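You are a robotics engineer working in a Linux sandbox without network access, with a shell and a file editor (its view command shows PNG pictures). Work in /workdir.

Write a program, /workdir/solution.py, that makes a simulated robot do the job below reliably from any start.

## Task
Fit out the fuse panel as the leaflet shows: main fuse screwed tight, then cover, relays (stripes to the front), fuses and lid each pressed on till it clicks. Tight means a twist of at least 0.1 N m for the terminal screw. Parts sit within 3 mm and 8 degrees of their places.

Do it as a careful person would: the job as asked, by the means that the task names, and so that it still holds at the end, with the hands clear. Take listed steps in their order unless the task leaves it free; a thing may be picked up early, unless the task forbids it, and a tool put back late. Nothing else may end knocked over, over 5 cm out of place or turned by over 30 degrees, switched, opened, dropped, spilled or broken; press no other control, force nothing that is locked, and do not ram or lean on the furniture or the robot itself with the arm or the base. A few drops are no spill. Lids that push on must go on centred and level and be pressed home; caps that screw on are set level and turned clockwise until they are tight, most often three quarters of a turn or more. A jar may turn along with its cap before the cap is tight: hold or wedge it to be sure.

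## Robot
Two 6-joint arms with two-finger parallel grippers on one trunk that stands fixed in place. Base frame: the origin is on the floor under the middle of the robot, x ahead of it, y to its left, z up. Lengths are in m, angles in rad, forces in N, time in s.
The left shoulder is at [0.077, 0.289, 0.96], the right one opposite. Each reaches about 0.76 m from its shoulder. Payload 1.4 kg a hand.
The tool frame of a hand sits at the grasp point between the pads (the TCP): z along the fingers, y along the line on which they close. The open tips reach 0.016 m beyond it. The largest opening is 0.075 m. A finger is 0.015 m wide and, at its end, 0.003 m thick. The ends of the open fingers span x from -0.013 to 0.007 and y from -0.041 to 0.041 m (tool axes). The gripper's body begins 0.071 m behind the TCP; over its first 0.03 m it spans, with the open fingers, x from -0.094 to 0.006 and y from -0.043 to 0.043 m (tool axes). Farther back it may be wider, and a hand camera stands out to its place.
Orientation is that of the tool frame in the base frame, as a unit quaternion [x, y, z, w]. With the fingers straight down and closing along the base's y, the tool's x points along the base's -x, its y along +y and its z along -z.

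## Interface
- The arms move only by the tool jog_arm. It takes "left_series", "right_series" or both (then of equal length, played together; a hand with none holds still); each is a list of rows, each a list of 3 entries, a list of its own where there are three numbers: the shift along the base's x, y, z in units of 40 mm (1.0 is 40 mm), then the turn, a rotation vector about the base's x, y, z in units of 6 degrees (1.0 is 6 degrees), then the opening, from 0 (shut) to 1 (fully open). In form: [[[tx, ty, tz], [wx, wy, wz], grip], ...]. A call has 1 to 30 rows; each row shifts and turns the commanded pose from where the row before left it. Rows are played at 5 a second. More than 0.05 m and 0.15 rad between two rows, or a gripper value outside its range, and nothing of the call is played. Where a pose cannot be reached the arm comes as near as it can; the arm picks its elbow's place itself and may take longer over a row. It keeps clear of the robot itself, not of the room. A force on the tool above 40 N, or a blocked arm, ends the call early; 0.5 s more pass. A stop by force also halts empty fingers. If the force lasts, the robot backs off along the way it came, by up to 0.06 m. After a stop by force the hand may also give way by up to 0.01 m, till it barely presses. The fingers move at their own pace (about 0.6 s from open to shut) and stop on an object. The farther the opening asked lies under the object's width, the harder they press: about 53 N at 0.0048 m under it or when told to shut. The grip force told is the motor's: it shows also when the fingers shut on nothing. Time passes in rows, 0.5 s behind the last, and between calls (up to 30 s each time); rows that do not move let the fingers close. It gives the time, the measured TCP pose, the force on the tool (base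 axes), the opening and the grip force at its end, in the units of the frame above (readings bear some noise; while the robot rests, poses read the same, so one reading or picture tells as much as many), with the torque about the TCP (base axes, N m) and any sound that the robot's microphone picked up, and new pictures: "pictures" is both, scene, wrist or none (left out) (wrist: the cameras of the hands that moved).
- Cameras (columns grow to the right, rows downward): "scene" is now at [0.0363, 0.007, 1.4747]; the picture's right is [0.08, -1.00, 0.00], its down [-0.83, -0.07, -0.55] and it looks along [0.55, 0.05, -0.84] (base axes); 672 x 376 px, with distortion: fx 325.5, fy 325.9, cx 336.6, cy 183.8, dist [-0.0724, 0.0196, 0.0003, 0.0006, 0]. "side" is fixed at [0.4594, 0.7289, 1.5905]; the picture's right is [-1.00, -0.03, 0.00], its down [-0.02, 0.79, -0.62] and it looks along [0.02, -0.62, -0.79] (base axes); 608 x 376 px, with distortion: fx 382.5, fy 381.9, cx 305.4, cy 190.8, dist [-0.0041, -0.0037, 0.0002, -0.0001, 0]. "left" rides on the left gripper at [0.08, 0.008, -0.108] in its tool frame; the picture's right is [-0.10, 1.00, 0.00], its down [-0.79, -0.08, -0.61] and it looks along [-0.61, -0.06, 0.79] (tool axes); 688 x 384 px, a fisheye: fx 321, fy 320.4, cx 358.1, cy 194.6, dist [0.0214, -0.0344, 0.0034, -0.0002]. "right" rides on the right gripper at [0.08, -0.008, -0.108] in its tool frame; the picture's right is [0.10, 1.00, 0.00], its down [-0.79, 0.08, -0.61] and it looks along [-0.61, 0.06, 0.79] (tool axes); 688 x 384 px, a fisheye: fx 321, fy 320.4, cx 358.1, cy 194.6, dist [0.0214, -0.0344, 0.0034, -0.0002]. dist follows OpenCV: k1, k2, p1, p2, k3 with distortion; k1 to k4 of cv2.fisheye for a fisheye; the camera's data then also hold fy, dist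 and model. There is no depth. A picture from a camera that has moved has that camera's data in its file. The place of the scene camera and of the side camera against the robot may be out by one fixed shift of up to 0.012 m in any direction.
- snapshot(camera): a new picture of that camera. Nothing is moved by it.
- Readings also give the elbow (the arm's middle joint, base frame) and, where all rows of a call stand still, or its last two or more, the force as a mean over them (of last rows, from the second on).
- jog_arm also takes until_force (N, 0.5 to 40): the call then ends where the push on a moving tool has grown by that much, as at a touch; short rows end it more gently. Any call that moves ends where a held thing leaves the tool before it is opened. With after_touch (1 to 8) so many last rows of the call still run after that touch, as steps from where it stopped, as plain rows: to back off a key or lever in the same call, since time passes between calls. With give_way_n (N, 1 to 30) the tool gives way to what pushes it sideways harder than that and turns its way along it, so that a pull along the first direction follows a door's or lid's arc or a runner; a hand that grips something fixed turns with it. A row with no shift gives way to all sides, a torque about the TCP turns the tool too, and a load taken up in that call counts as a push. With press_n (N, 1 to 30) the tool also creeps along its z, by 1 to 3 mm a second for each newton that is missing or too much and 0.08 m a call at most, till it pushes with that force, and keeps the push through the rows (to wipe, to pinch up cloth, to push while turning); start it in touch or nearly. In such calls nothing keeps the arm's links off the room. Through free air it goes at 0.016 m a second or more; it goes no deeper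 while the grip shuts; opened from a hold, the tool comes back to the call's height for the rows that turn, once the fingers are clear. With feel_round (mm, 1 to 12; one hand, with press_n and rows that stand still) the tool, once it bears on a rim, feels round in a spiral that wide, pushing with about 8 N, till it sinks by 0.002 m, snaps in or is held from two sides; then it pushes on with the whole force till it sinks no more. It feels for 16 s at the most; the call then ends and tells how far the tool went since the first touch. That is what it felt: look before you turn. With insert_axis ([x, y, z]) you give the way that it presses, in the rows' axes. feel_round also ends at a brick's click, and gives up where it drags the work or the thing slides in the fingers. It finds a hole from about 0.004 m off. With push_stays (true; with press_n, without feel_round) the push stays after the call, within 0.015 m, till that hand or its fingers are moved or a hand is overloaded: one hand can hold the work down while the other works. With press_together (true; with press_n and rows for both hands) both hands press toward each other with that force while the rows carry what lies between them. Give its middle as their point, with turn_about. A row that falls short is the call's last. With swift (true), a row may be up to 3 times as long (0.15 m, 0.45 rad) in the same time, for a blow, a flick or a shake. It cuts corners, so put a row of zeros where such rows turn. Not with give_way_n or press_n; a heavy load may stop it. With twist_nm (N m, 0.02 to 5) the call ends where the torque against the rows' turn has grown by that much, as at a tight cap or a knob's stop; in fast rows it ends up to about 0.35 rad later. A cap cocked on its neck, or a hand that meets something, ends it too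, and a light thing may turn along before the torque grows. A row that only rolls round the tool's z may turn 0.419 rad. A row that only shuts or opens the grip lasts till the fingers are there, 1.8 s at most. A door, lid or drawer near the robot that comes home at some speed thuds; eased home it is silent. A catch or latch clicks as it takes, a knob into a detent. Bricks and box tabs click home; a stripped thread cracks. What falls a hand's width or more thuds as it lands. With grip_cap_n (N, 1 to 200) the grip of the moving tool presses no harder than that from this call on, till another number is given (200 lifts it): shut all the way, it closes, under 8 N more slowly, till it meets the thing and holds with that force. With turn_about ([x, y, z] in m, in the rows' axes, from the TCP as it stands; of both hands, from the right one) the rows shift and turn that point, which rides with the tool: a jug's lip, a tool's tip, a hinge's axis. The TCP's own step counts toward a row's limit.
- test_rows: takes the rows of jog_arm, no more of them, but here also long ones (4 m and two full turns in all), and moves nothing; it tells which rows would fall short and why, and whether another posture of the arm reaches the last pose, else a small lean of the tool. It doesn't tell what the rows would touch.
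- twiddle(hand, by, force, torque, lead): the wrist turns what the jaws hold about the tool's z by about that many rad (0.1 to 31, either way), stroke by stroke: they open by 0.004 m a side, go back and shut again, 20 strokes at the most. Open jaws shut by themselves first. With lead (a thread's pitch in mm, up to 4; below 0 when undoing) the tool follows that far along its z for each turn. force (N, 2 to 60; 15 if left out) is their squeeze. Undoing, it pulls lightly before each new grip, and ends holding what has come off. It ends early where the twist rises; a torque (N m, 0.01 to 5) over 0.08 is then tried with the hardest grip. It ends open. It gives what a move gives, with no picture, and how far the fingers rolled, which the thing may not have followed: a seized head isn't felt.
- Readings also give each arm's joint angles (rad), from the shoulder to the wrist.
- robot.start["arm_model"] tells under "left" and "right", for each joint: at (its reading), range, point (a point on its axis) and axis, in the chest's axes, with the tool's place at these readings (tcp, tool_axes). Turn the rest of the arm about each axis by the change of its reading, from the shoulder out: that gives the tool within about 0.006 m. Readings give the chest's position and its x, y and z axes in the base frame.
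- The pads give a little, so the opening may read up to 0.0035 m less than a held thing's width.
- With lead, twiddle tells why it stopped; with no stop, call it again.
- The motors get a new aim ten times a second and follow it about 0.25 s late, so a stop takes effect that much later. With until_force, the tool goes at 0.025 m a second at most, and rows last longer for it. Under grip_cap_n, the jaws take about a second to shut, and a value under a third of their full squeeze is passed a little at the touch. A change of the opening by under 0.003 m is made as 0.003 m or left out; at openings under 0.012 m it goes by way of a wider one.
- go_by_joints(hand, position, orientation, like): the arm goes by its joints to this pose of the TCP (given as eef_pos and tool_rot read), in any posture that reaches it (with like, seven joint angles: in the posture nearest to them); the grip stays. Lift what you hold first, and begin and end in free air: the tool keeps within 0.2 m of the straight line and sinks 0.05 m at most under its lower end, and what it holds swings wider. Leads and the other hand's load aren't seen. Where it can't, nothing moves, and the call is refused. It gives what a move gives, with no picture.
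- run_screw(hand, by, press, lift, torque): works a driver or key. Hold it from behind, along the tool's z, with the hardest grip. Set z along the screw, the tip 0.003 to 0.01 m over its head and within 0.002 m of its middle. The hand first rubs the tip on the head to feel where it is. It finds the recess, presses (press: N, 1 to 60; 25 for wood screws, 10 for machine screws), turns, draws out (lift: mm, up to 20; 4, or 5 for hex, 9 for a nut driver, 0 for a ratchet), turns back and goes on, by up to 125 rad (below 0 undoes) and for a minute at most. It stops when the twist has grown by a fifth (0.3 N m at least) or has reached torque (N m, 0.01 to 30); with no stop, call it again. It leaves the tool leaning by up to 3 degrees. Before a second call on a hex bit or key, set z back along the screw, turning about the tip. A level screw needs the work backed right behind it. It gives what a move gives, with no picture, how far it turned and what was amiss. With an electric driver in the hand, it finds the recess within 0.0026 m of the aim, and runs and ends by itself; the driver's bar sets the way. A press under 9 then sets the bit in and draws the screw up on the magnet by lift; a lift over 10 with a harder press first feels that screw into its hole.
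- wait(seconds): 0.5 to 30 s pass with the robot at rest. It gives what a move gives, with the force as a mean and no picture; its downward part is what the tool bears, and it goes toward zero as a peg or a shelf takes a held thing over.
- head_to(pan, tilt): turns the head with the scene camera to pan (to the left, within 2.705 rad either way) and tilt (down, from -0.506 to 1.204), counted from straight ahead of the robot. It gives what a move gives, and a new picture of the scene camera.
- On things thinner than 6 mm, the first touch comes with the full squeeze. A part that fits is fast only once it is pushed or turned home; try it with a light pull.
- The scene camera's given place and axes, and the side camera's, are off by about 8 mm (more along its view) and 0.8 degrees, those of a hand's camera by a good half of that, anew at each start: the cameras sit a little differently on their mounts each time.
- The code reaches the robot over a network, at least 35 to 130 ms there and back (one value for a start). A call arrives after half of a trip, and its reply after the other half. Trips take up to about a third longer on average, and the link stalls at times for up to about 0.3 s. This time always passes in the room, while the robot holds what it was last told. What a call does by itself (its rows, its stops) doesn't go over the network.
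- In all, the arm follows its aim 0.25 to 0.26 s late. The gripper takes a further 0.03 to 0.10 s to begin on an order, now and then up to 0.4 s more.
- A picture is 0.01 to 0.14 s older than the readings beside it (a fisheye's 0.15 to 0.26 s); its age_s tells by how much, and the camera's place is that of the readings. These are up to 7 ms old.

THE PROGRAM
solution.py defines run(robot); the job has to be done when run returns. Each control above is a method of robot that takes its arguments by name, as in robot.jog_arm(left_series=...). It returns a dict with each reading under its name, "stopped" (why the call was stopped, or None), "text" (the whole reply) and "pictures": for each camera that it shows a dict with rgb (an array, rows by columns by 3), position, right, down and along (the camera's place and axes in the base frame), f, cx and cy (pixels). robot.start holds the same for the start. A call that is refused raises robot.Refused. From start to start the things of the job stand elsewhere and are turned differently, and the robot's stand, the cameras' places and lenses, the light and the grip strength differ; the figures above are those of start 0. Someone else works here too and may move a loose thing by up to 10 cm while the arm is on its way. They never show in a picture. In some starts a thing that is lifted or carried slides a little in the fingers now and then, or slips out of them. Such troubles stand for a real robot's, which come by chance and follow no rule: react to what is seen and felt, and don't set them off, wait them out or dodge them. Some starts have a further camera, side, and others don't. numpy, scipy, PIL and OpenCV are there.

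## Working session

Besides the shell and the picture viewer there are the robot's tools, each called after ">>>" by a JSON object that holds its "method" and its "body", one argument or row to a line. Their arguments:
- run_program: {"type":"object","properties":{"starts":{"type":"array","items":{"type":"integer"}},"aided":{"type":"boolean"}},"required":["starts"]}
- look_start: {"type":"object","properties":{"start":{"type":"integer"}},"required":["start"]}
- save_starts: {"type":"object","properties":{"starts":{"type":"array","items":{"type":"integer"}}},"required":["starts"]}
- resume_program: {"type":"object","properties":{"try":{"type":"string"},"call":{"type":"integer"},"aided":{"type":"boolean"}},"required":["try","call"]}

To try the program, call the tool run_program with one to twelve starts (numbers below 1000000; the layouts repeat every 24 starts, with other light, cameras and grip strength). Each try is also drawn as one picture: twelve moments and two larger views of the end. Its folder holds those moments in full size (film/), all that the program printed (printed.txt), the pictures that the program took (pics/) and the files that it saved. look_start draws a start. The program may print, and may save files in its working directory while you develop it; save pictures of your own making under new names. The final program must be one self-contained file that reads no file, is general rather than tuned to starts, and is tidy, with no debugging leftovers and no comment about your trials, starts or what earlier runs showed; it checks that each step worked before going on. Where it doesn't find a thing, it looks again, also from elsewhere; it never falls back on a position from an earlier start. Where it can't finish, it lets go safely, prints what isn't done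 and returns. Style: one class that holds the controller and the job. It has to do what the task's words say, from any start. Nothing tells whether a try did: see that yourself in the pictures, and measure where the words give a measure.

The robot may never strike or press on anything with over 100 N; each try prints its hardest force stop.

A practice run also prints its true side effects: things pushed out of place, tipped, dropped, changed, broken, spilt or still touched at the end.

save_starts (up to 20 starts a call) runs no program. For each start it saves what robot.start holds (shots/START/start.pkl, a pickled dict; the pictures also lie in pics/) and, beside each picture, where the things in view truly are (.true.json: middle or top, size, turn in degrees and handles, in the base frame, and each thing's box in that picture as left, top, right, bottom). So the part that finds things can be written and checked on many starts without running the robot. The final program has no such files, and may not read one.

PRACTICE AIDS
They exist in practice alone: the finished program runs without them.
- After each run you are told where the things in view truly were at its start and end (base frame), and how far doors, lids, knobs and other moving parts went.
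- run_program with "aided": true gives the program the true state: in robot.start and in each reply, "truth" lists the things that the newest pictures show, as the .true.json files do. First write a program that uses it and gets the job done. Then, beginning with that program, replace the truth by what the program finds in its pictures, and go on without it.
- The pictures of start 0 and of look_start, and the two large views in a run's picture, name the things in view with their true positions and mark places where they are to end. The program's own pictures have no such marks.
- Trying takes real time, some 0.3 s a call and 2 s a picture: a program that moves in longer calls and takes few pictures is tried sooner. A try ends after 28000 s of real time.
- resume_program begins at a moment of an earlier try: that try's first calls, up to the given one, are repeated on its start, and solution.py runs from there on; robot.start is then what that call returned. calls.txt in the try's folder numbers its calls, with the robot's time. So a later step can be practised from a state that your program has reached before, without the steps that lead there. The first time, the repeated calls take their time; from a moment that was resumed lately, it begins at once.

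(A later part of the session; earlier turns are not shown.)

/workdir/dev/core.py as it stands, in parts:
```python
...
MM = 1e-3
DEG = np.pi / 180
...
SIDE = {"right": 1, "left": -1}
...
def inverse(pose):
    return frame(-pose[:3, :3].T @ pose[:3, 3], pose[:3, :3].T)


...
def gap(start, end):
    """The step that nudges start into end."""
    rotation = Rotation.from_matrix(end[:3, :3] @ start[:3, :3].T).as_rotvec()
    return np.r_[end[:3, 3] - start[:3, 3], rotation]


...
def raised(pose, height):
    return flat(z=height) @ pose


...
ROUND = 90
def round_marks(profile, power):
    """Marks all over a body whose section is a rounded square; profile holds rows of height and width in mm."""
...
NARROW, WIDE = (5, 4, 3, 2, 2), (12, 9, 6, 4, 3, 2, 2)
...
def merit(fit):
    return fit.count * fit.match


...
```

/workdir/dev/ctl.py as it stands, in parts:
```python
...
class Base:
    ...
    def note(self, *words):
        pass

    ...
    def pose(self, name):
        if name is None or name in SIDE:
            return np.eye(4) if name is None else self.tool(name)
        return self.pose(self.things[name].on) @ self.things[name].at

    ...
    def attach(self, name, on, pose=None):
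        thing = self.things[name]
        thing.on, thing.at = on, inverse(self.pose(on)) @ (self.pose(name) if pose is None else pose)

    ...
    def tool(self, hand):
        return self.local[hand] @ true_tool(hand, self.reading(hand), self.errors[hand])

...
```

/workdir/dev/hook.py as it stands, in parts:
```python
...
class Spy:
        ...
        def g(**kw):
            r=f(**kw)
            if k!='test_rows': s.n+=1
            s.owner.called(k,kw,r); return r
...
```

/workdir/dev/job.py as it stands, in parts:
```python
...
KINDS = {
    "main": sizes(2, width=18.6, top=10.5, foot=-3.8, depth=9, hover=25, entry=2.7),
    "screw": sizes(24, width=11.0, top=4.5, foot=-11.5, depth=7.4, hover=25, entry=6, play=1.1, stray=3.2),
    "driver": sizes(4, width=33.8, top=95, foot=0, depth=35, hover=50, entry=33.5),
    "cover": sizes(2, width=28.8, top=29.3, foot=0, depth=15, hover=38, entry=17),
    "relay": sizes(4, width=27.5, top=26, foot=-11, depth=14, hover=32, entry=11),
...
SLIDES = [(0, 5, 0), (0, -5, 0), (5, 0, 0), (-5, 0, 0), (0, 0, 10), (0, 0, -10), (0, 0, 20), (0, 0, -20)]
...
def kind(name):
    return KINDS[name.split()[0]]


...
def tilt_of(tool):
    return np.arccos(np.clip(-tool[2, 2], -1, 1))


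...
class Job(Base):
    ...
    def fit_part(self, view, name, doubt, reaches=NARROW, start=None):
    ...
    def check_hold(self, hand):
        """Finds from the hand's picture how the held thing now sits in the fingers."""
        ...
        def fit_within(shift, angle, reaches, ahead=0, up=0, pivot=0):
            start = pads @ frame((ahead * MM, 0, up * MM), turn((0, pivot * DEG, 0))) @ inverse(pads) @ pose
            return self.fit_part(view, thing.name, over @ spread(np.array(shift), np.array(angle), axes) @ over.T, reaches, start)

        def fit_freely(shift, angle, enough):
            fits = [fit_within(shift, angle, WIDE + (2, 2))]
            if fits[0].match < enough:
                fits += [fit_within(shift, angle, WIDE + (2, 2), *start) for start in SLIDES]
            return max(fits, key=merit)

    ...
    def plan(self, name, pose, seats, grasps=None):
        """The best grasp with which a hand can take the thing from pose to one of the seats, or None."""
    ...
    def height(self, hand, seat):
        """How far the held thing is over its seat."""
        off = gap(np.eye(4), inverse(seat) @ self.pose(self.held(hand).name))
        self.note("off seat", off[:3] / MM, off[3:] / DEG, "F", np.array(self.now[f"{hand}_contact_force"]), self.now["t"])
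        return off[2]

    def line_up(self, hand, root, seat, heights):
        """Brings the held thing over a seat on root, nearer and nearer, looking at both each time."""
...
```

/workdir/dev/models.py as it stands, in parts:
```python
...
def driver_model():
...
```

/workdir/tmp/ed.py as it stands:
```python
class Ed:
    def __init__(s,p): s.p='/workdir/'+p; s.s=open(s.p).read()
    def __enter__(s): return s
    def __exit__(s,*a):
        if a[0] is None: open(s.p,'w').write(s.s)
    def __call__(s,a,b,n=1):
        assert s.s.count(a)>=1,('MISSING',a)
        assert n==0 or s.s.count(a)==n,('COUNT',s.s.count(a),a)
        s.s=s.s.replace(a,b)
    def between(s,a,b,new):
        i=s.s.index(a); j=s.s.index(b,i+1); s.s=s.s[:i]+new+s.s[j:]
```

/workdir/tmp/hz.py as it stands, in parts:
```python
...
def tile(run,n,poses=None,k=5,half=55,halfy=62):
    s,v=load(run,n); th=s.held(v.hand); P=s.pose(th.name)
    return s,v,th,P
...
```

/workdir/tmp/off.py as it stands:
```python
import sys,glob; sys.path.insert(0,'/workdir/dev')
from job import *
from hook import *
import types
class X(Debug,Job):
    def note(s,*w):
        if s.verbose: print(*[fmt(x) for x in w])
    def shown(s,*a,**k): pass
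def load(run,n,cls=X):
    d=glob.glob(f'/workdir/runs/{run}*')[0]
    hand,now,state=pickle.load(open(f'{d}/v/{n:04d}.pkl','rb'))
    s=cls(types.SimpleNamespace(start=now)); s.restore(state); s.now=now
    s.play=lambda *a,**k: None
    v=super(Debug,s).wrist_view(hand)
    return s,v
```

```bash
cd /workdir; python - <<'E'
import sys; sys.path.insert(0,'tmp')
from ed import Ed
with Ed('dev/models.py') as e:
    e('''    seams = [np.c_[ring[:, :3], ring[:, 9:], np.tile((0, 0, -1), (len(ring), 1))] for ring in (handle[29, ::2], shaft[9, ::5])]
''','''    seams = [seam_marks(86.5, 32.2, 2.7, -1), seam_marks(53.8, 23.7, 2.7, 1), seam_marks(15, 5.9, 2, -1)[::3]]
''')
with Ed('dev/core.py') as e:
    e('''def model(boxes=(),''','''def seam_marks(height, width, power, darker):
    """The line round such a body at which it gets darker upward (1) or downward (-1)."""
    ring = round_marks(((height, width), (height + 2, width)), power)[0]
    return np.c_[ring[:, :3], ring[:, 9:], np.tile((0, 0, darker), (ROUND, 1))]


def model(boxes=(),''')
E
cd tmp; cat > dtest.py <<'E'
from off import *
import re
for run in sys.argv[1:]:
    d=glob.glob(f'../runs/{run}*')[0]
    ns=sorted({int(m[1]) for l in open(d+'/dbg.txt') for m in [re.match(r'\[(\d+)\] fit driver',l)] if m})
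    at=None; out=[]; rng=np.random.default_rng(0)
    for n in ns:
        s,v=load(run,n); s.verbose=False
        if s.things['driver'].on not in SIDE: continue
        old=s.things['driver'].at
        if at is not None: s.things['driver'].at=at
        s.wrist_view=lambda h:v; F=[]; fp=s.fit_part
        s.fit_part=lambda *a,**k:(F.append(fp(*a,**k)),F[-1])[1]
        s.check_hold(v.hand); at=s.things['driver'].at; b=max(F,key=merit)
        other=[merit(f) for f in F if np.linalg.norm(gap(f.pose,b.pose)[:3])>2*MM]
        out.append(f'{n}:{tilt_of(at)/DEG:.1f}/{tilt_of(old)/DEG:.1f} m{b.match:.2f} r{max(other,default=0)/merit(b):.2f}')
    print(run,' | '.join(out))
E
python dtest.py 051 & python dtest.py 049; wait
```

```text
049 138:52.4/49.9 m0.75 r0.00 | 139:52.6/50.1 m0.74 r0.00 | 140:52.5/50.1 m0.74 r0.61 | 141:52.7/50.1 m0.70 r0.48 | 142:52.6/50.1 m0.74 r0.70 | 144:52.8/50.6 m0.71 r0.68 | 146:53.1/50.7 m0.72 r0.71 | 148:53.2/50.8 m0.74 r0.00 | 150:53.4/50.9 m0.72 r0.68 | 152:53.6/51.2 m0.72 r0.67 | 154:53.7/51.2 m0.71 r0.72 | 156:53.9/51.4 m0.73 r0.70 | 158:54.1/51.7 m0.69 r0.72 | 160:54.4/52.0 m0.74 r0.00 | 162:54.5/52.2 m0.73 r0.63 | 164:54.7/52.6 m0.71 r0.62 | 166:55.1/52.9 m0.74 r0.00 | 168:55.3/53.0 m0.74 r0.61 | 170:55.6/53.2 m0.73 r0.65 | 172:55.7/53.2 m0.72 r0.62 | 174:56.0/53.6 m0.72 r0.65 | 176:56.4/53.9 m0.72 r0.68 | 178:56.4/54.0 m0.72 r0.59 | 180:56.7/54.2 m0.70 r0.66 | 182:57.3/54.4 m0.69 r0.67 | 184:57.6/54.7 m0.69 r0.64 | 186:57.7/55.0 m0.69 r0.73 | 188:58.0/55.2 m0.72 r0.71 | 190:58.3/55.7 m0.75 r0.00 | 198:54.9/55.7 m0.70 r0.63 | 199:54.8/52.3 m0.73 r0.93 | 200:55.0/52.6 m0.74 r0.60 | 201:55.1/52.5 m0.72 r0.48 | 202:54.6/52.5 m0.74 r0.66 | 204:54.8/52.5 m0.71 r0.95 | 206:54.7/52.8 m0.72 r0.64 | 208:54.8/52.8 m0.72 r0.94 | 210:55.0/52.8 m0.71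 r0.66 | 212:55.1/52.8 m0.74 r0.90 | 214:55.2/52.8 m0.74 r0.62 | 216:55.2/52.8 m0.72 r0.95 | 218:55.5/52.6 m0.71 r0.94 | 220:55.5/52.7 m0.71 r0.96 | 222:55.6/52.6 m0.72 r0.91 | 224:55.6/52.8 m0.70 r0.96 | 226:55.8/52.7 m0.72 r0.88 | 228:55.8/53.5 m0.71 r0.75 | 230:56.0/53.5 m0.71 r0.94 | 232:56.1/53.3 m0.71 r0.67 | 234:56.2/53.3 m0.72 r0.74 | 236:56.2/53.6 m0.70 r0.84 | 238:56.3/53.3 m0.71 r0.84 | 240:56.3/52.9 m0.70 r0.39 | 242:56.2/54.1 m0.71 r0.78 | 244:56.2/54.3 m0.69 r0.43 | 246:56.7/54.2 m0.69 r0.95 | 248:55.7/53.4 m0.70 r0.77 | 250:55.6/53.4 m0.69 r0.47 | 252:55.1/53.0 m0.71 r0.82 | 254:55.0/50.1 m0.70 r0.79 | 258:43.5/50.1 m0.69 r0.66 | 259:43.4/41.1 m0.66 r0.95 | 260:43.2/40.9 m0.72 r0.84
051 63:47.6/45.1 m0.73 r0.70 | 64:47.6/44.9 m0.73 r0.57 | 65:47.5/45.0 m0.75 r0.00 | 66:47.6/45.1 m0.72 r0.50 | 67:47.7/45.2 m0.74 r0.50 | 69:47.6/45.2 m0.74 r0.00 | 70:47.6/45.1 m0.72 r0.71 | 72:47.8/45.6 m0.73 r0.51 | 74:48.8/45.8 m0.73 r0.58 | 76:48.6/46.0 m0.71 r0.73 | 78:49.4/45.7 m0.69 r0.67 | 80:48.8/46.0 m0.74 r0.58 | 82:49.1/46.1 m0.66 r0.66 | 84:49.6/47.0 m0.71 r0.96 | 86:49.4/46.1 m0.68 r0.60 | 88:46.9/47.0 m0.67 r0.60 | 90:50.5/48.3 m0.68 r0.98 | 92:50.1/47.6 m0.68 r0.54 | 94:50.3/47.5 m0.68 r0.89 | 96:50.5/47.8 m0.64 r0.80 | 98:49.8/47.8 m0.67 r0.81 | 100:50.0/47.8 m0.65 r0.96 | 102:50.4/37.6 m0.67 r0.70 | 104:51.6/37.6 m0.71 r0.67 | 105:48.0/48.1 m0.69 r0.93 | 107:52.0/48.6 m0.69 r0.67 | 109:52.3/49.1 m0.69 r0.94 | 111:48.0/48.7 m0.68 r1.00 | 113:48.8/48.8 m0.71 r0.71 | 115:52.6/48.8 m0.64 r0.64 | 117:51.9/49.1 m0.70 r0.59 | 119:52.4/49.8 m0.71 r0.52 | 121:52.6/49.6 m0.67 r0.99 | 123:52.9/49.5 m0.69 r0.69 | 130:52.4/49.5 m0.66 r0.89 | 131:51.3/49.1 m0.66 r0.58 | 132:50.7/49.1 m0.69 r0.60 | 137:52.0/49.1 m0.67 r0.74 | 138:53.0/49.4 m0.72 r0.74 | 139:52.1/49.4 m0.71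 r0.69 | 140:52.6/49.7 m0.74 r0.47 | 141:52.8/49.7 m0.71 r0.62 | 143:53.3/50.0 m0.68 r0.98 | 145:52.9/49.9 m0.71 r0.71 | 147:53.1/40.0 m0.69 r0.58 | 149:53.3/44.0 m0.70 r0.87 | 155:53.0/42.8 m0.70 r0.57 | 157:53.6/48.3 m0.69 r0.52 | 159:54.4/51.1 m0.73 r0.73 | 161:54.7/51.7 m0.69 r0.91 | 163:54.7/51.7 m0.70 r0.72 | 165:54.7/51.4 m0.67 r0.64 | 167:55.0/51.9 m0.67 r0.75 | 169:54.5/52.0 m0.67 r0.61 | 171:55.2/52.3 m0.70 r0.91 | 173:55.6/52.3 m0.71 r0.66 | 175:55.6/52.5 m0.69 r0.67 | 177:55.8/53.1 m0.72 r0.69 | 179:55.6/52.5 m0.68 r0.81 | 181:56.2/53.2 m0.70 r0.69 | 183:56.2/53.1 m0.69 r0.77 | 185:56.3/53.1 m0.69 r0.83 | 187:55.3/53.5 m0.68 r0.72 | 189:55.2/53.4 m0.66 r0.72 | 191:56.6/53.3 m0.69 r0.74 | 193:56.5/54.8 m0.70 r0.66 | 195:56.8/54.5 m0.69 r0.72 | 197:57.3/53.7 m0.67 r0.77 | 205:56.9/53.7 m0.71 r0.52 | 206:57.3/53.7 m0.72 r0.40 | 207:56.7/54.1 m0.73 r0.48
```

```bash
cd /workdir/tmp; cat > dtest2.py <<'E'
from off import *
import re,ctl
M0=driver_model()
def mk(seams):
    m=driver_model(); m.marks=np.vstack(seams); return m
A=seam_marks(86.5,32.2,2.7,-1); S=seam_marks(15,5.9,2,-1)
V={'old':[A[::2],S[::5]],'A1':[A,S[::5]],'S3':[A[::2],S[::3]],'c2.7':[A[::2],S[::5],seam_marks(53.8,23.7,2.7,1)[::2]],'c2':[A[::2],S[::5],seam_marks(53.8,23.7,2,1)[::2]],'c2.7/54.1':[A[::2],S[::5],seam_marks(54.1,23.7,2.7,1)[::2]],'c2.7/53.5':[A[::2],S[::5],seam_marks(53.5,23.7,2.7,1)[::2]]}
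fr=[('049',n) for n in(140,146,160,176,204,216)]+[('051',n) for n in(64,70,74,84,96,100,111,121,143,171)]
L=[load(*f) for f in fr]
print('stored   ',np.array([tilt_of(s.things['driver'].at)/DEG for s,v in L]))
for k,seams in V.items():
    row=[]
    for s,v in L:
        s.verbose=False; at=s.things['driver'].at; s.things['driver'].model=mk(seams); s.wrist_view=lambda h:v; F=[]
        fp=Job.fit_part.__get__(s); s.fit_part=lambda *a,**k:(F.append(fp(*a,**k)),F[-1])[1]
        s.check_hold(v.hand); b=max(F,key=merit)
        other=[merit(f) for f in F if np.linalg.norm(gap(f.pose,b.pose)[:3])>2*MM]
        row.append(((tilt_of(s.things['driver'].at)-tilt_of(at))/DEG,b.match,max(other,default=0)/merit(b))); s.things['driver'].at=at
    row=np.array(row); print(f'{k:10}',row[:,0],'match',row[:,1].mean().round(3),'rival',row[:,2].max().round(2),row[:,2].mean().round(2))
E
python dtest2.py
```

```text
stored    [50.12 50.69 52.02 53.87 52.51 52.77 44.95 45.05 45.79 46.97 47.81 47.78 48.73 49.60 49.96 52.31]
old        [-0.06  0.01 -0.00  0.00 -0.01 -0.01  0.02  0.02 -0.00 -0.09  0.01  0.06  0.00 -0.11  0.00 -0.00] match 0.741 rival 0.93 0.49
A1         [-0.04  0.10  0.08  0.60  0.12  0.22 -0.06 -0.01  0.01 -0.10  0.07  0.22  0.15 -0.03  0.10  0.10] match 0.765 rival 0.8 0.29
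S3         [-0.09 -0.02  0.02 -0.04 -0.06 -0.05  0.11 -0.04 -0.06 -0.10  0.06  0.03 -0.06 -0.12  0.02  0.04] match 0.74 rival 0.96 0.5
c2.7       [ 2.37  2.35  2.32  2.40 -0.45  2.33  2.63  2.29  3.05 -1.42  2.27 -5.44 -1.06 -0.85  3.06  2.58] match 0.701 rival 0.98 0.89
c2         [1.53 1.84 1.54 2.06 1.70 1.98 0.56 0.13 0.88 0.98 1.04 1.06 1.12 0.37 0.85 2.13] match 0.703 rival 0.92 0.57
c2.7/54.1  [ 1.00  1.21  1.07  1.26  0.93  1.33  1.16  0.62  1.22 -1.21  0.97 -6.90  0.94  0.05  1.18  1.25] match 0.718 rival 0.94 0.49
c2.7/53.5  [ 3.74  3.72  3.20  4.00  3.34  3.55  3.63  3.33  4.02  4.18  4.11  0.04  0.08 -0.55  4.36  4.59] match 0.702 rival 0.99 0.84
```

```bash
cd /workdir; python - <<'E'
import sys; sys.path.insert(0,'tmp')
from ed import Ed
with Ed('dev/models.py') as e:
    e('''    seams = [seam_marks(86.5, 32.2, 2.7, -1), seam_marks(53.8, 23.7, 2.7, 1), seam_marks(15, 5.9, 2, -1)[::3]]
''','''    seams = [np.c_[ring[:, :3], ring[:, 9:], np.tile((0, 0, -1), (len(ring), 1))] for ring in (handle[29], shaft[9, ::4])]
''')
with Ed('dev/core.py') as e:
    e.between('def seam_marks(','def model(boxes=(),','')
with Ed('dev/job.py') as e:
    e.between('''        def fit_freely(shift, angle, enough):''','''        if fit.match > 0.4:
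            self.attach(thing.name, hand''','''        def fit_freely(shift, angle, enough, starts):
            fits = [fit_within(shift, angle, WIDE + (2, 2))]
            if fits[0].match < enough:
                fits += [fit_within(shift, angle, WIDE + (2, 2), *start) for start in starts]
            return max(fits, key=lambda fit: merit(fit) * (1.1 if fit is fits[0] else 1))

        if thing.name == "driver":
            fit = fit_freely((8, 1, 8), (1, 10, 1), 0.7, SLIDES)
        else:
            # The camera looks along the pads: of a small thing it can tell only how far up or down it has slid.
            large = thing.name == "lid"
            fit = fit_within((0.3, 0.4, 0.8), (1.5, 2.5, 1.5) if large else (0.2, 0.2, 0.2), NARROW)
            slid = (fit_freely((2.5, 0.8, 3), (3, 6, 3), 0.55 * (fit.match < 0.55), SLIDES) if large else
                    fit_freely((0.4, 0.5, 3), (0.2, 0.2, 0.2), 0.55 * (fit.match < 0.55), SLIDES[:2]))
            if merit(slid) > 1.55 * merit(fit) and np.linalg.norm(gap(fit.pose, slid.pose)[:3]) > 1.5 * MM:
                self.note("SLID", gap(fit.pose, slid.pose)[:3] / MM, gap(fit.pose, slid.pose)[3:] / DEG)
                fit, thing.slid = slid, True
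''')
    e('''        odds = (1 + ((spots @ axes / (size.stray, 0.9 * MM)) ** 2).sum(1)) ** -2
        for attempt in range(4):
            place = self.line_up(hand, root, seat, (size.hover, size.entry + 3.5 * MM)[attempt > 0:])
''','''        left = np.ones(len(spots))
        for attempt in range(3 if size is KINDS["screw"] else 2):
            place = self.line_up(hand, root, seat, (size.hover, size.entry + 3.5 * MM)[attempt > 0:])
            odds = (1 + ((spots @ axes / (size.stray + 2 * MM * self.things[name].slid, 0.9 * MM)) ** 2).sum(1)) ** -2
''')
    e("spot = spots[odds.argmax()]","spot = spots[(odds * left).argmax()]")
    e("                    odds *= 1 - weight","                    left *= 1 - weight")
    e('''            if self.height(hand, place) > kind(thing.name).entry / 2:
''','''            entry = kind(thing.name).entry
            if self.height(hand, place) > (entry / 2 if thing.name == "driver" else max(entry / 2, entry - 3 * MM)):
''')
    e('''        size, self.clicked = kind(name), False
''','''        size, self.clicked = kind(name), False
        # Should this go amiss, the next attempt puts the part back and takes it anew.
        self.things[name].goal = SimpleNamespace(final=False, on=self.things[name].home[0], at=self.things[name].home[1])
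''')
    e('''        self.things[name].tilt = plan.tilt
''','''        self.things[name].tilt, self.things[name].slid = plan.tilt, False
''')
with Ed('dev/ctl.py') as e:
    e("home=None, goal=None, tilt=None)","slid=False, home=None, goal=None, tilt=None)")
E
cd tmp; python dtest.py 051 & (cd /workdir/tmp; cat > holdc.py <<'E'
from off import *
L=pickle.load(open('holdset.pkl','rb'))
for run,n,name,tilt in L:
    s,v=load(run,n); s.verbose=False; s.wrist_view=lambda h:v; P=s.pose(name); th=s.things[name]; at=th.at; row=[]
    for dz in(0,4):
        th.at=inverse(s.tool(v.hand))@raised(P,dz*MM); th.slid=False; s.check_hold(v.hand); g=gap(P,s.pose(name)); row.append(f'{th.slid:d} {np.linalg.norm(g[:2])/MM:.1f} {g[2]/MM:.1f}')
    print(run,n,name,tilt,'|',' | '.join(row))
E
python holdc.py | awk '{printf "%s;  ", $0; if(NR%3==0) print ""}'); wait
```

```text
051 63:44.4/45.1 m0.70 r0.84 | 64:44.9/44.9 m0.75 r0.00 | 65:45.2/45.0 m0.75 r0.00 | 66:44.9/45.1 m0.71 r0.00 | 67:45.1/45.2 m0.75 r0.00 | 69:44.8/45.2 m0.71 r0.00 | 70:45.0/45.1 m0.71 r0.00 | 72:45.7/45.6 m0.74 r0.00 | 74:45.8/45.8 m0.74 r0.00 | 76:46.1/46.0 m0.74 r0.00 | 78:45.8/45.7 m0.73 r0.00 | 80:46.0/46.0 m0.72 r0.00 | 82:46.2/46.1 m0.68 r0.90 | 84:46.5/47.0 m0.72 r0.00 | 86:46.1/46.1 m0.72 r0.00 | 88:46.9/47.0 m0.72 r0.00 | 90:47.7/48.3 m0.70 r0.89 | 92:47.5/47.6 m0.71 r0.00 | 94:47.5/47.5 m0.69 r0.93 | 96:47.8/47.8 m0.73 r0.00 | 98:47.8/47.8 m0.74 r0.00 | 100:48.0/47.8 m0.74 r0.00 | 102:47.9/37.6 m0.71 r0.00 | 104:48.7/37.6 m0.74 r0.00 | 105:48.4/48.1 m0.74 r0.00 | 107:48.7/48.6 m0.72 r0.00 | 109:49.6/49.1 m0.70 r0.78 | 111:48.9/48.7 m0.73 r0.00 | 113:49.2/48.8 m0.75 r0.00 | 115:49.2/48.8 m0.68 r0.85 | 117:49.1/49.1 m0.73 r0.00 | 119:49.8/49.8 m0.73 r0.00 | 121:49.7/49.6 m0.72 r0.00 | 123:49.5/49.5 m0.70 r0.76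 | 130:49.1/49.5 m0.72 r0.00 | 131:49.0/49.1 m0.71 r0.00 | 132:49.3/49.1 m0.70 r0.80 | 137:49.3/49.1 m0.76 r0.00 | 138:49.2/49.4 m0.75 r0.00 | 139:49.8/49.4 m0.75 r0.00 | 140:49.7/49.7 m0.72 r0.00 | 141:49.8/49.7 m0.75 r0.00 | 143:50.2/50.0 m0.73 r0.00 | 145:50.0/49.9 m0.72 r0.00 | 147:50.0/40.0 m0.74 r0.00 | 149:50.1/44.0 m0.74 r0.00 | 155:50.5/42.8 m0.71 r0.00 | 157:51.1/48.3 m0.74 r0.00 | 159:51.2/51.1 m0.76 r0.00 | 161:51.7/51.7 m0.75 r0.00 | 163:52.0/51.7 m0.74 r0.00 | 165:51.5/51.4 m0.72 r0.00 | 167:51.8/51.9 m0.76 r0.00 | 169:52.1/52.0 m0.75 r0.00 | 171:52.4/52.3 m0.79 r0.00 | 173:52.4/52.3 m0.77 r0.00 | 175:52.9/52.5 m0.74 r0.00 | 177:53.3/53.1 m0.77 r0.00 | 179:52.6/52.5 m0.77 r0.00 | 181:53.3/53.2 m0.72 r0.00 | 183:53.3/53.1 m0.77 r0.00 | 185:53.2/53.1 m0.75 r0.00 | 187:53.4/53.5 m0.75 r0.00 | 189:53.3/53.4 m0.70 r0.80 | 191:53.2/53.3 m0.74 r0.00 | 193:54.6/54.8 m0.69 r0.80 | 195:54.7/54.5 m0.76 r0.00 | 197:53.7/53.7 m0.72 r0.00 | 205:53.8/53.7 m0.80 r0.00 | 206:54.2/53.7 m0.80 r0.00 | 207:54.5/54.1 m0.79 r0.00
032 31 cover 20 | 0 0.2 0.5 | 1 0.2 0.5;  032 47 relay 01 30 | 0 0.3 1.9 | 0 0.2 2.2;  032 61 relay 00 20 | 0 0.1 0.6 | 0 0.4 1.1;  
032 75 relay 10 15 | 0 0.1 0.4 | 1 0.2 0.6;  032 88 relay 11 15 | 0 0.0 -0.2 | 1 0.1 -0.2;  032 117 fuse 01 15 | 0 0.2 0.7 | 0 0.1 3.7;  
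032 130 fuse 03 15 | 0 0.1 0.2 | 0 0.1 4.4;  036 145 fuse 13 15 | 0 0.1 0.4 | 1 0.1 0.6;  036 158 fuse 00 15 | 0 0.2 0.6 | 0 0.1 3.6;  
036 171 fuse 11 15 | 0 0.2 0.6 | 0 0.0 4.0;  036 184 fuse 02 15 | 0 0.3 0.3 | 0 0.2 4.4;  036 198 fuse 10 15 | 0 0.3 0.7 | 1 0.3 1.4;  
036 211 fuse 12 15 | 0 0.2 0.7 | 0 0.2 3.8;  036 225 lid 15 | 0 0.2 -0.0 | 1 0.3 -0.2;  038 17 main fuse 30 | 0 0.3 1.1 | 1 0.4 1.3;  
038 129 cover 25 | 0 0.3 0.2 | 1 0.3 0.6;  038 164 relay 01 55 | 0 0.0 -0.6 | 1 0.1 -0.6;  038 180 relay 00 35 | 0 0.1 -0.2 | 1 0.2 -0.2;  
038 196 relay 10 30 | 0 0.1 0.2 | 1 0.1 0.2;  038 211 relay 11 25 | 0 0.3 -0.2 | 1 0.3 -0.2;  038 228 fuse 01 25 | 0 0.6 -0.5 | 0 0.0 4.0;  
038 241 fuse 03 25 | 0 0.2 0.3 | 0 0.2 4.2;  038 254 fuse 13 30 | 0 0.4 0.1 | 1 0.5 0.1;  038 268 fuse 00 30 | 0 0.2 0.6 | 1 0.2 0.8;  
038 284 fuse 11 15 | 0 0.1 0.6 | 1 0.1 0.9;  038 297 fuse 02 15 | 0 0.2 0.8 | 1 0.2 1.2;  038 310 fuse 10 15 | 0 0.1 0.7 | 1 0.1 1.0;  
038 323 fuse 12 20 | 0 0.1 0.5 | 0 0.1 4.5;  038 337 lid 30 | 0 0.3 0.5 | 1 0.2 0.5;  043 37 main fuse 56 | 0 0.0 0.4 | 1 0.1 0.4;  
044 18 main fuse 57 | 0 0.1 -0.3 | 1 0.1 -0.3;  044 34 main fuse 40 | 0 0.0 0.1 | 1 0.1 0.2;  045 187 cover 50 | 0 0.3 1.5 | 1 0.4 1.5;  
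045 202 relay 01 15 | 0 0.1 -0.3 | 1 0.1 -0.2;  045 224 relay 01 15 | 0 0.1 0.3 | 0 0.2 2.5;  046 149 cover 50 | 0 0.2 0.1 | 1 0.2 0.1;  
046 164 relay 01 15 | 0 0.1 0.1 | 1 0.2 0.4;  046 175 relay 01 45 | 0 0.0 0.6 | 1 0.0 0.6;  046 190 relay 00 50 | 0 0.2 -0.6 | 1 0.2 0.9;  
046 204 relay 10 45 | 0 0.2 -0.1 | 1 0.2 -0.1;  046 217 relay 11 35 | 0 0.1 0.5 | 1 0.1 0.5;  046 234 fuse 01 35 | 0 0.1 -0.0 | 0 0.0 4.0;  
046 248 fuse 03 35 | 0 0.1 0.0 | 1 0.1 0.1;  046 262 fuse 13 40 | 0 0.1 0.5 | 1 0.0 0.8;  046 279 fuse 00 40 | 0 0.0 0.2 | 1 0.1 0.4;  
046 295 fuse 11 25 | 0 0.3 0.3 | 1 0.3 0.4;  046 309 fuse 02 25 | 0 0.2 0.7 | 1 0.2 1.0;  046 322 fuse 10 25 | 0 0.5 0.3 | 1 0.5 0.5;  
046 337 fuse 12 30 | 0 0.5 0.5 | 1 0.6 1.3;  046 351 lid 44 | 0 0.2 0.3 | 1 0.4 0.8;  049 23 main fuse 59 | 0 0.1 -0.2 | 1 0.3 -0.2;  
049 39 main fuse 35 | 0 0.0 0.2 | 1 0.1 0.7;  049 271 cover 40 | 0 0.1 0.5 | 1 0.1 0.5;  049 286 relay 01 50 | 0 0.0 -0.6 | 1 0.0 -1.0;  
049 300 relay 00 40 | 0 0.2 0.4 | 0 0.2 2.5;  049 314 relay 10 40 | 0 0.2 -0.1 | 1 0.2 -0.1;  049 328 relay 11 20 | 0 0.2 -0.3 | 1 0.2 -0.3;  
051 18 main fuse 53 | 0 0.1 0.8 | 1 0.2 0.9;  051 27 main fuse 40 | 0 0.0 0.2 | 1 0.0 0.2;  051 218 cover 35 | 0 0.1 0.6 | 1 0.2 0.6;  
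051 233 relay 01 63 | 0 0.2 0.2 | 1 0.3 0.2;  051 248 relay 00 40 | 0 0.1 -0.3 | 1 0.1 -0.3;  051 262 relay 10 40 | 0 0.0 0.0 | 0 0.2 2.7;  
```

```bash
cd /workdir && ls && wc -l dev/*.py && cat dev/main_dev.py
```

```text
brief.sh
dev
last.sh
pics
runs
shots
solution.py
start0
tight.sh
tmp
    52 dev/arm.py
   531 dev/core.py
   312 dev/ctl.py
    42 dev/est.py
    64 dev/hook.py
     5 dev/io_.py
   738 dev/job.py
    70 dev/kin.py
    26 dev/main_dev.py
    57 dev/measure.py
    91 dev/models.py
    14 dev/probe_replay.py
    33 dev/viz.py
  2035 total
import sys; sys.path.insert(0,'/workdir/dev')
from job import *
from hook import *
RESUME=None; ORDER=None
MAXREC=8
class Abort(BaseException): pass
class X(Debug,Job):
    def recover(s,afresh):
        s.count=getattr(s,'count',0)+1
        if s.count>MAXREC: raise Abort('too many troubles')
        super().recover(afresh)
    def steps(s):
        all=list(enumerate(super().steps()))
        return [((k,label),f) for k,(label,f) in ([all[k] for k in ORDER] if ORDER else all[s.first:])]
    def attempt(s,label,f):
        s.step=label[0]; s.note('=====',*label,s.now['t'],'cpu',time.process_time())
        if s.step: s.checkpoint(f's{s.step}')
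        ok=super().attempt(label[1],f)
        if not ok: s.note('FAILED',label); s.tell(''); raise Abort('failed')
        return ok
def run(robot):
    s=X(robot); s.begin(robot); s.first=0
    if RESUME: s.resume(*RESUME); s.first=s.step; s.count=0
    try: s.run()
    except (Exception,Abort): s.note(traceback.format_exc())
    s.checkpoint('end')
```

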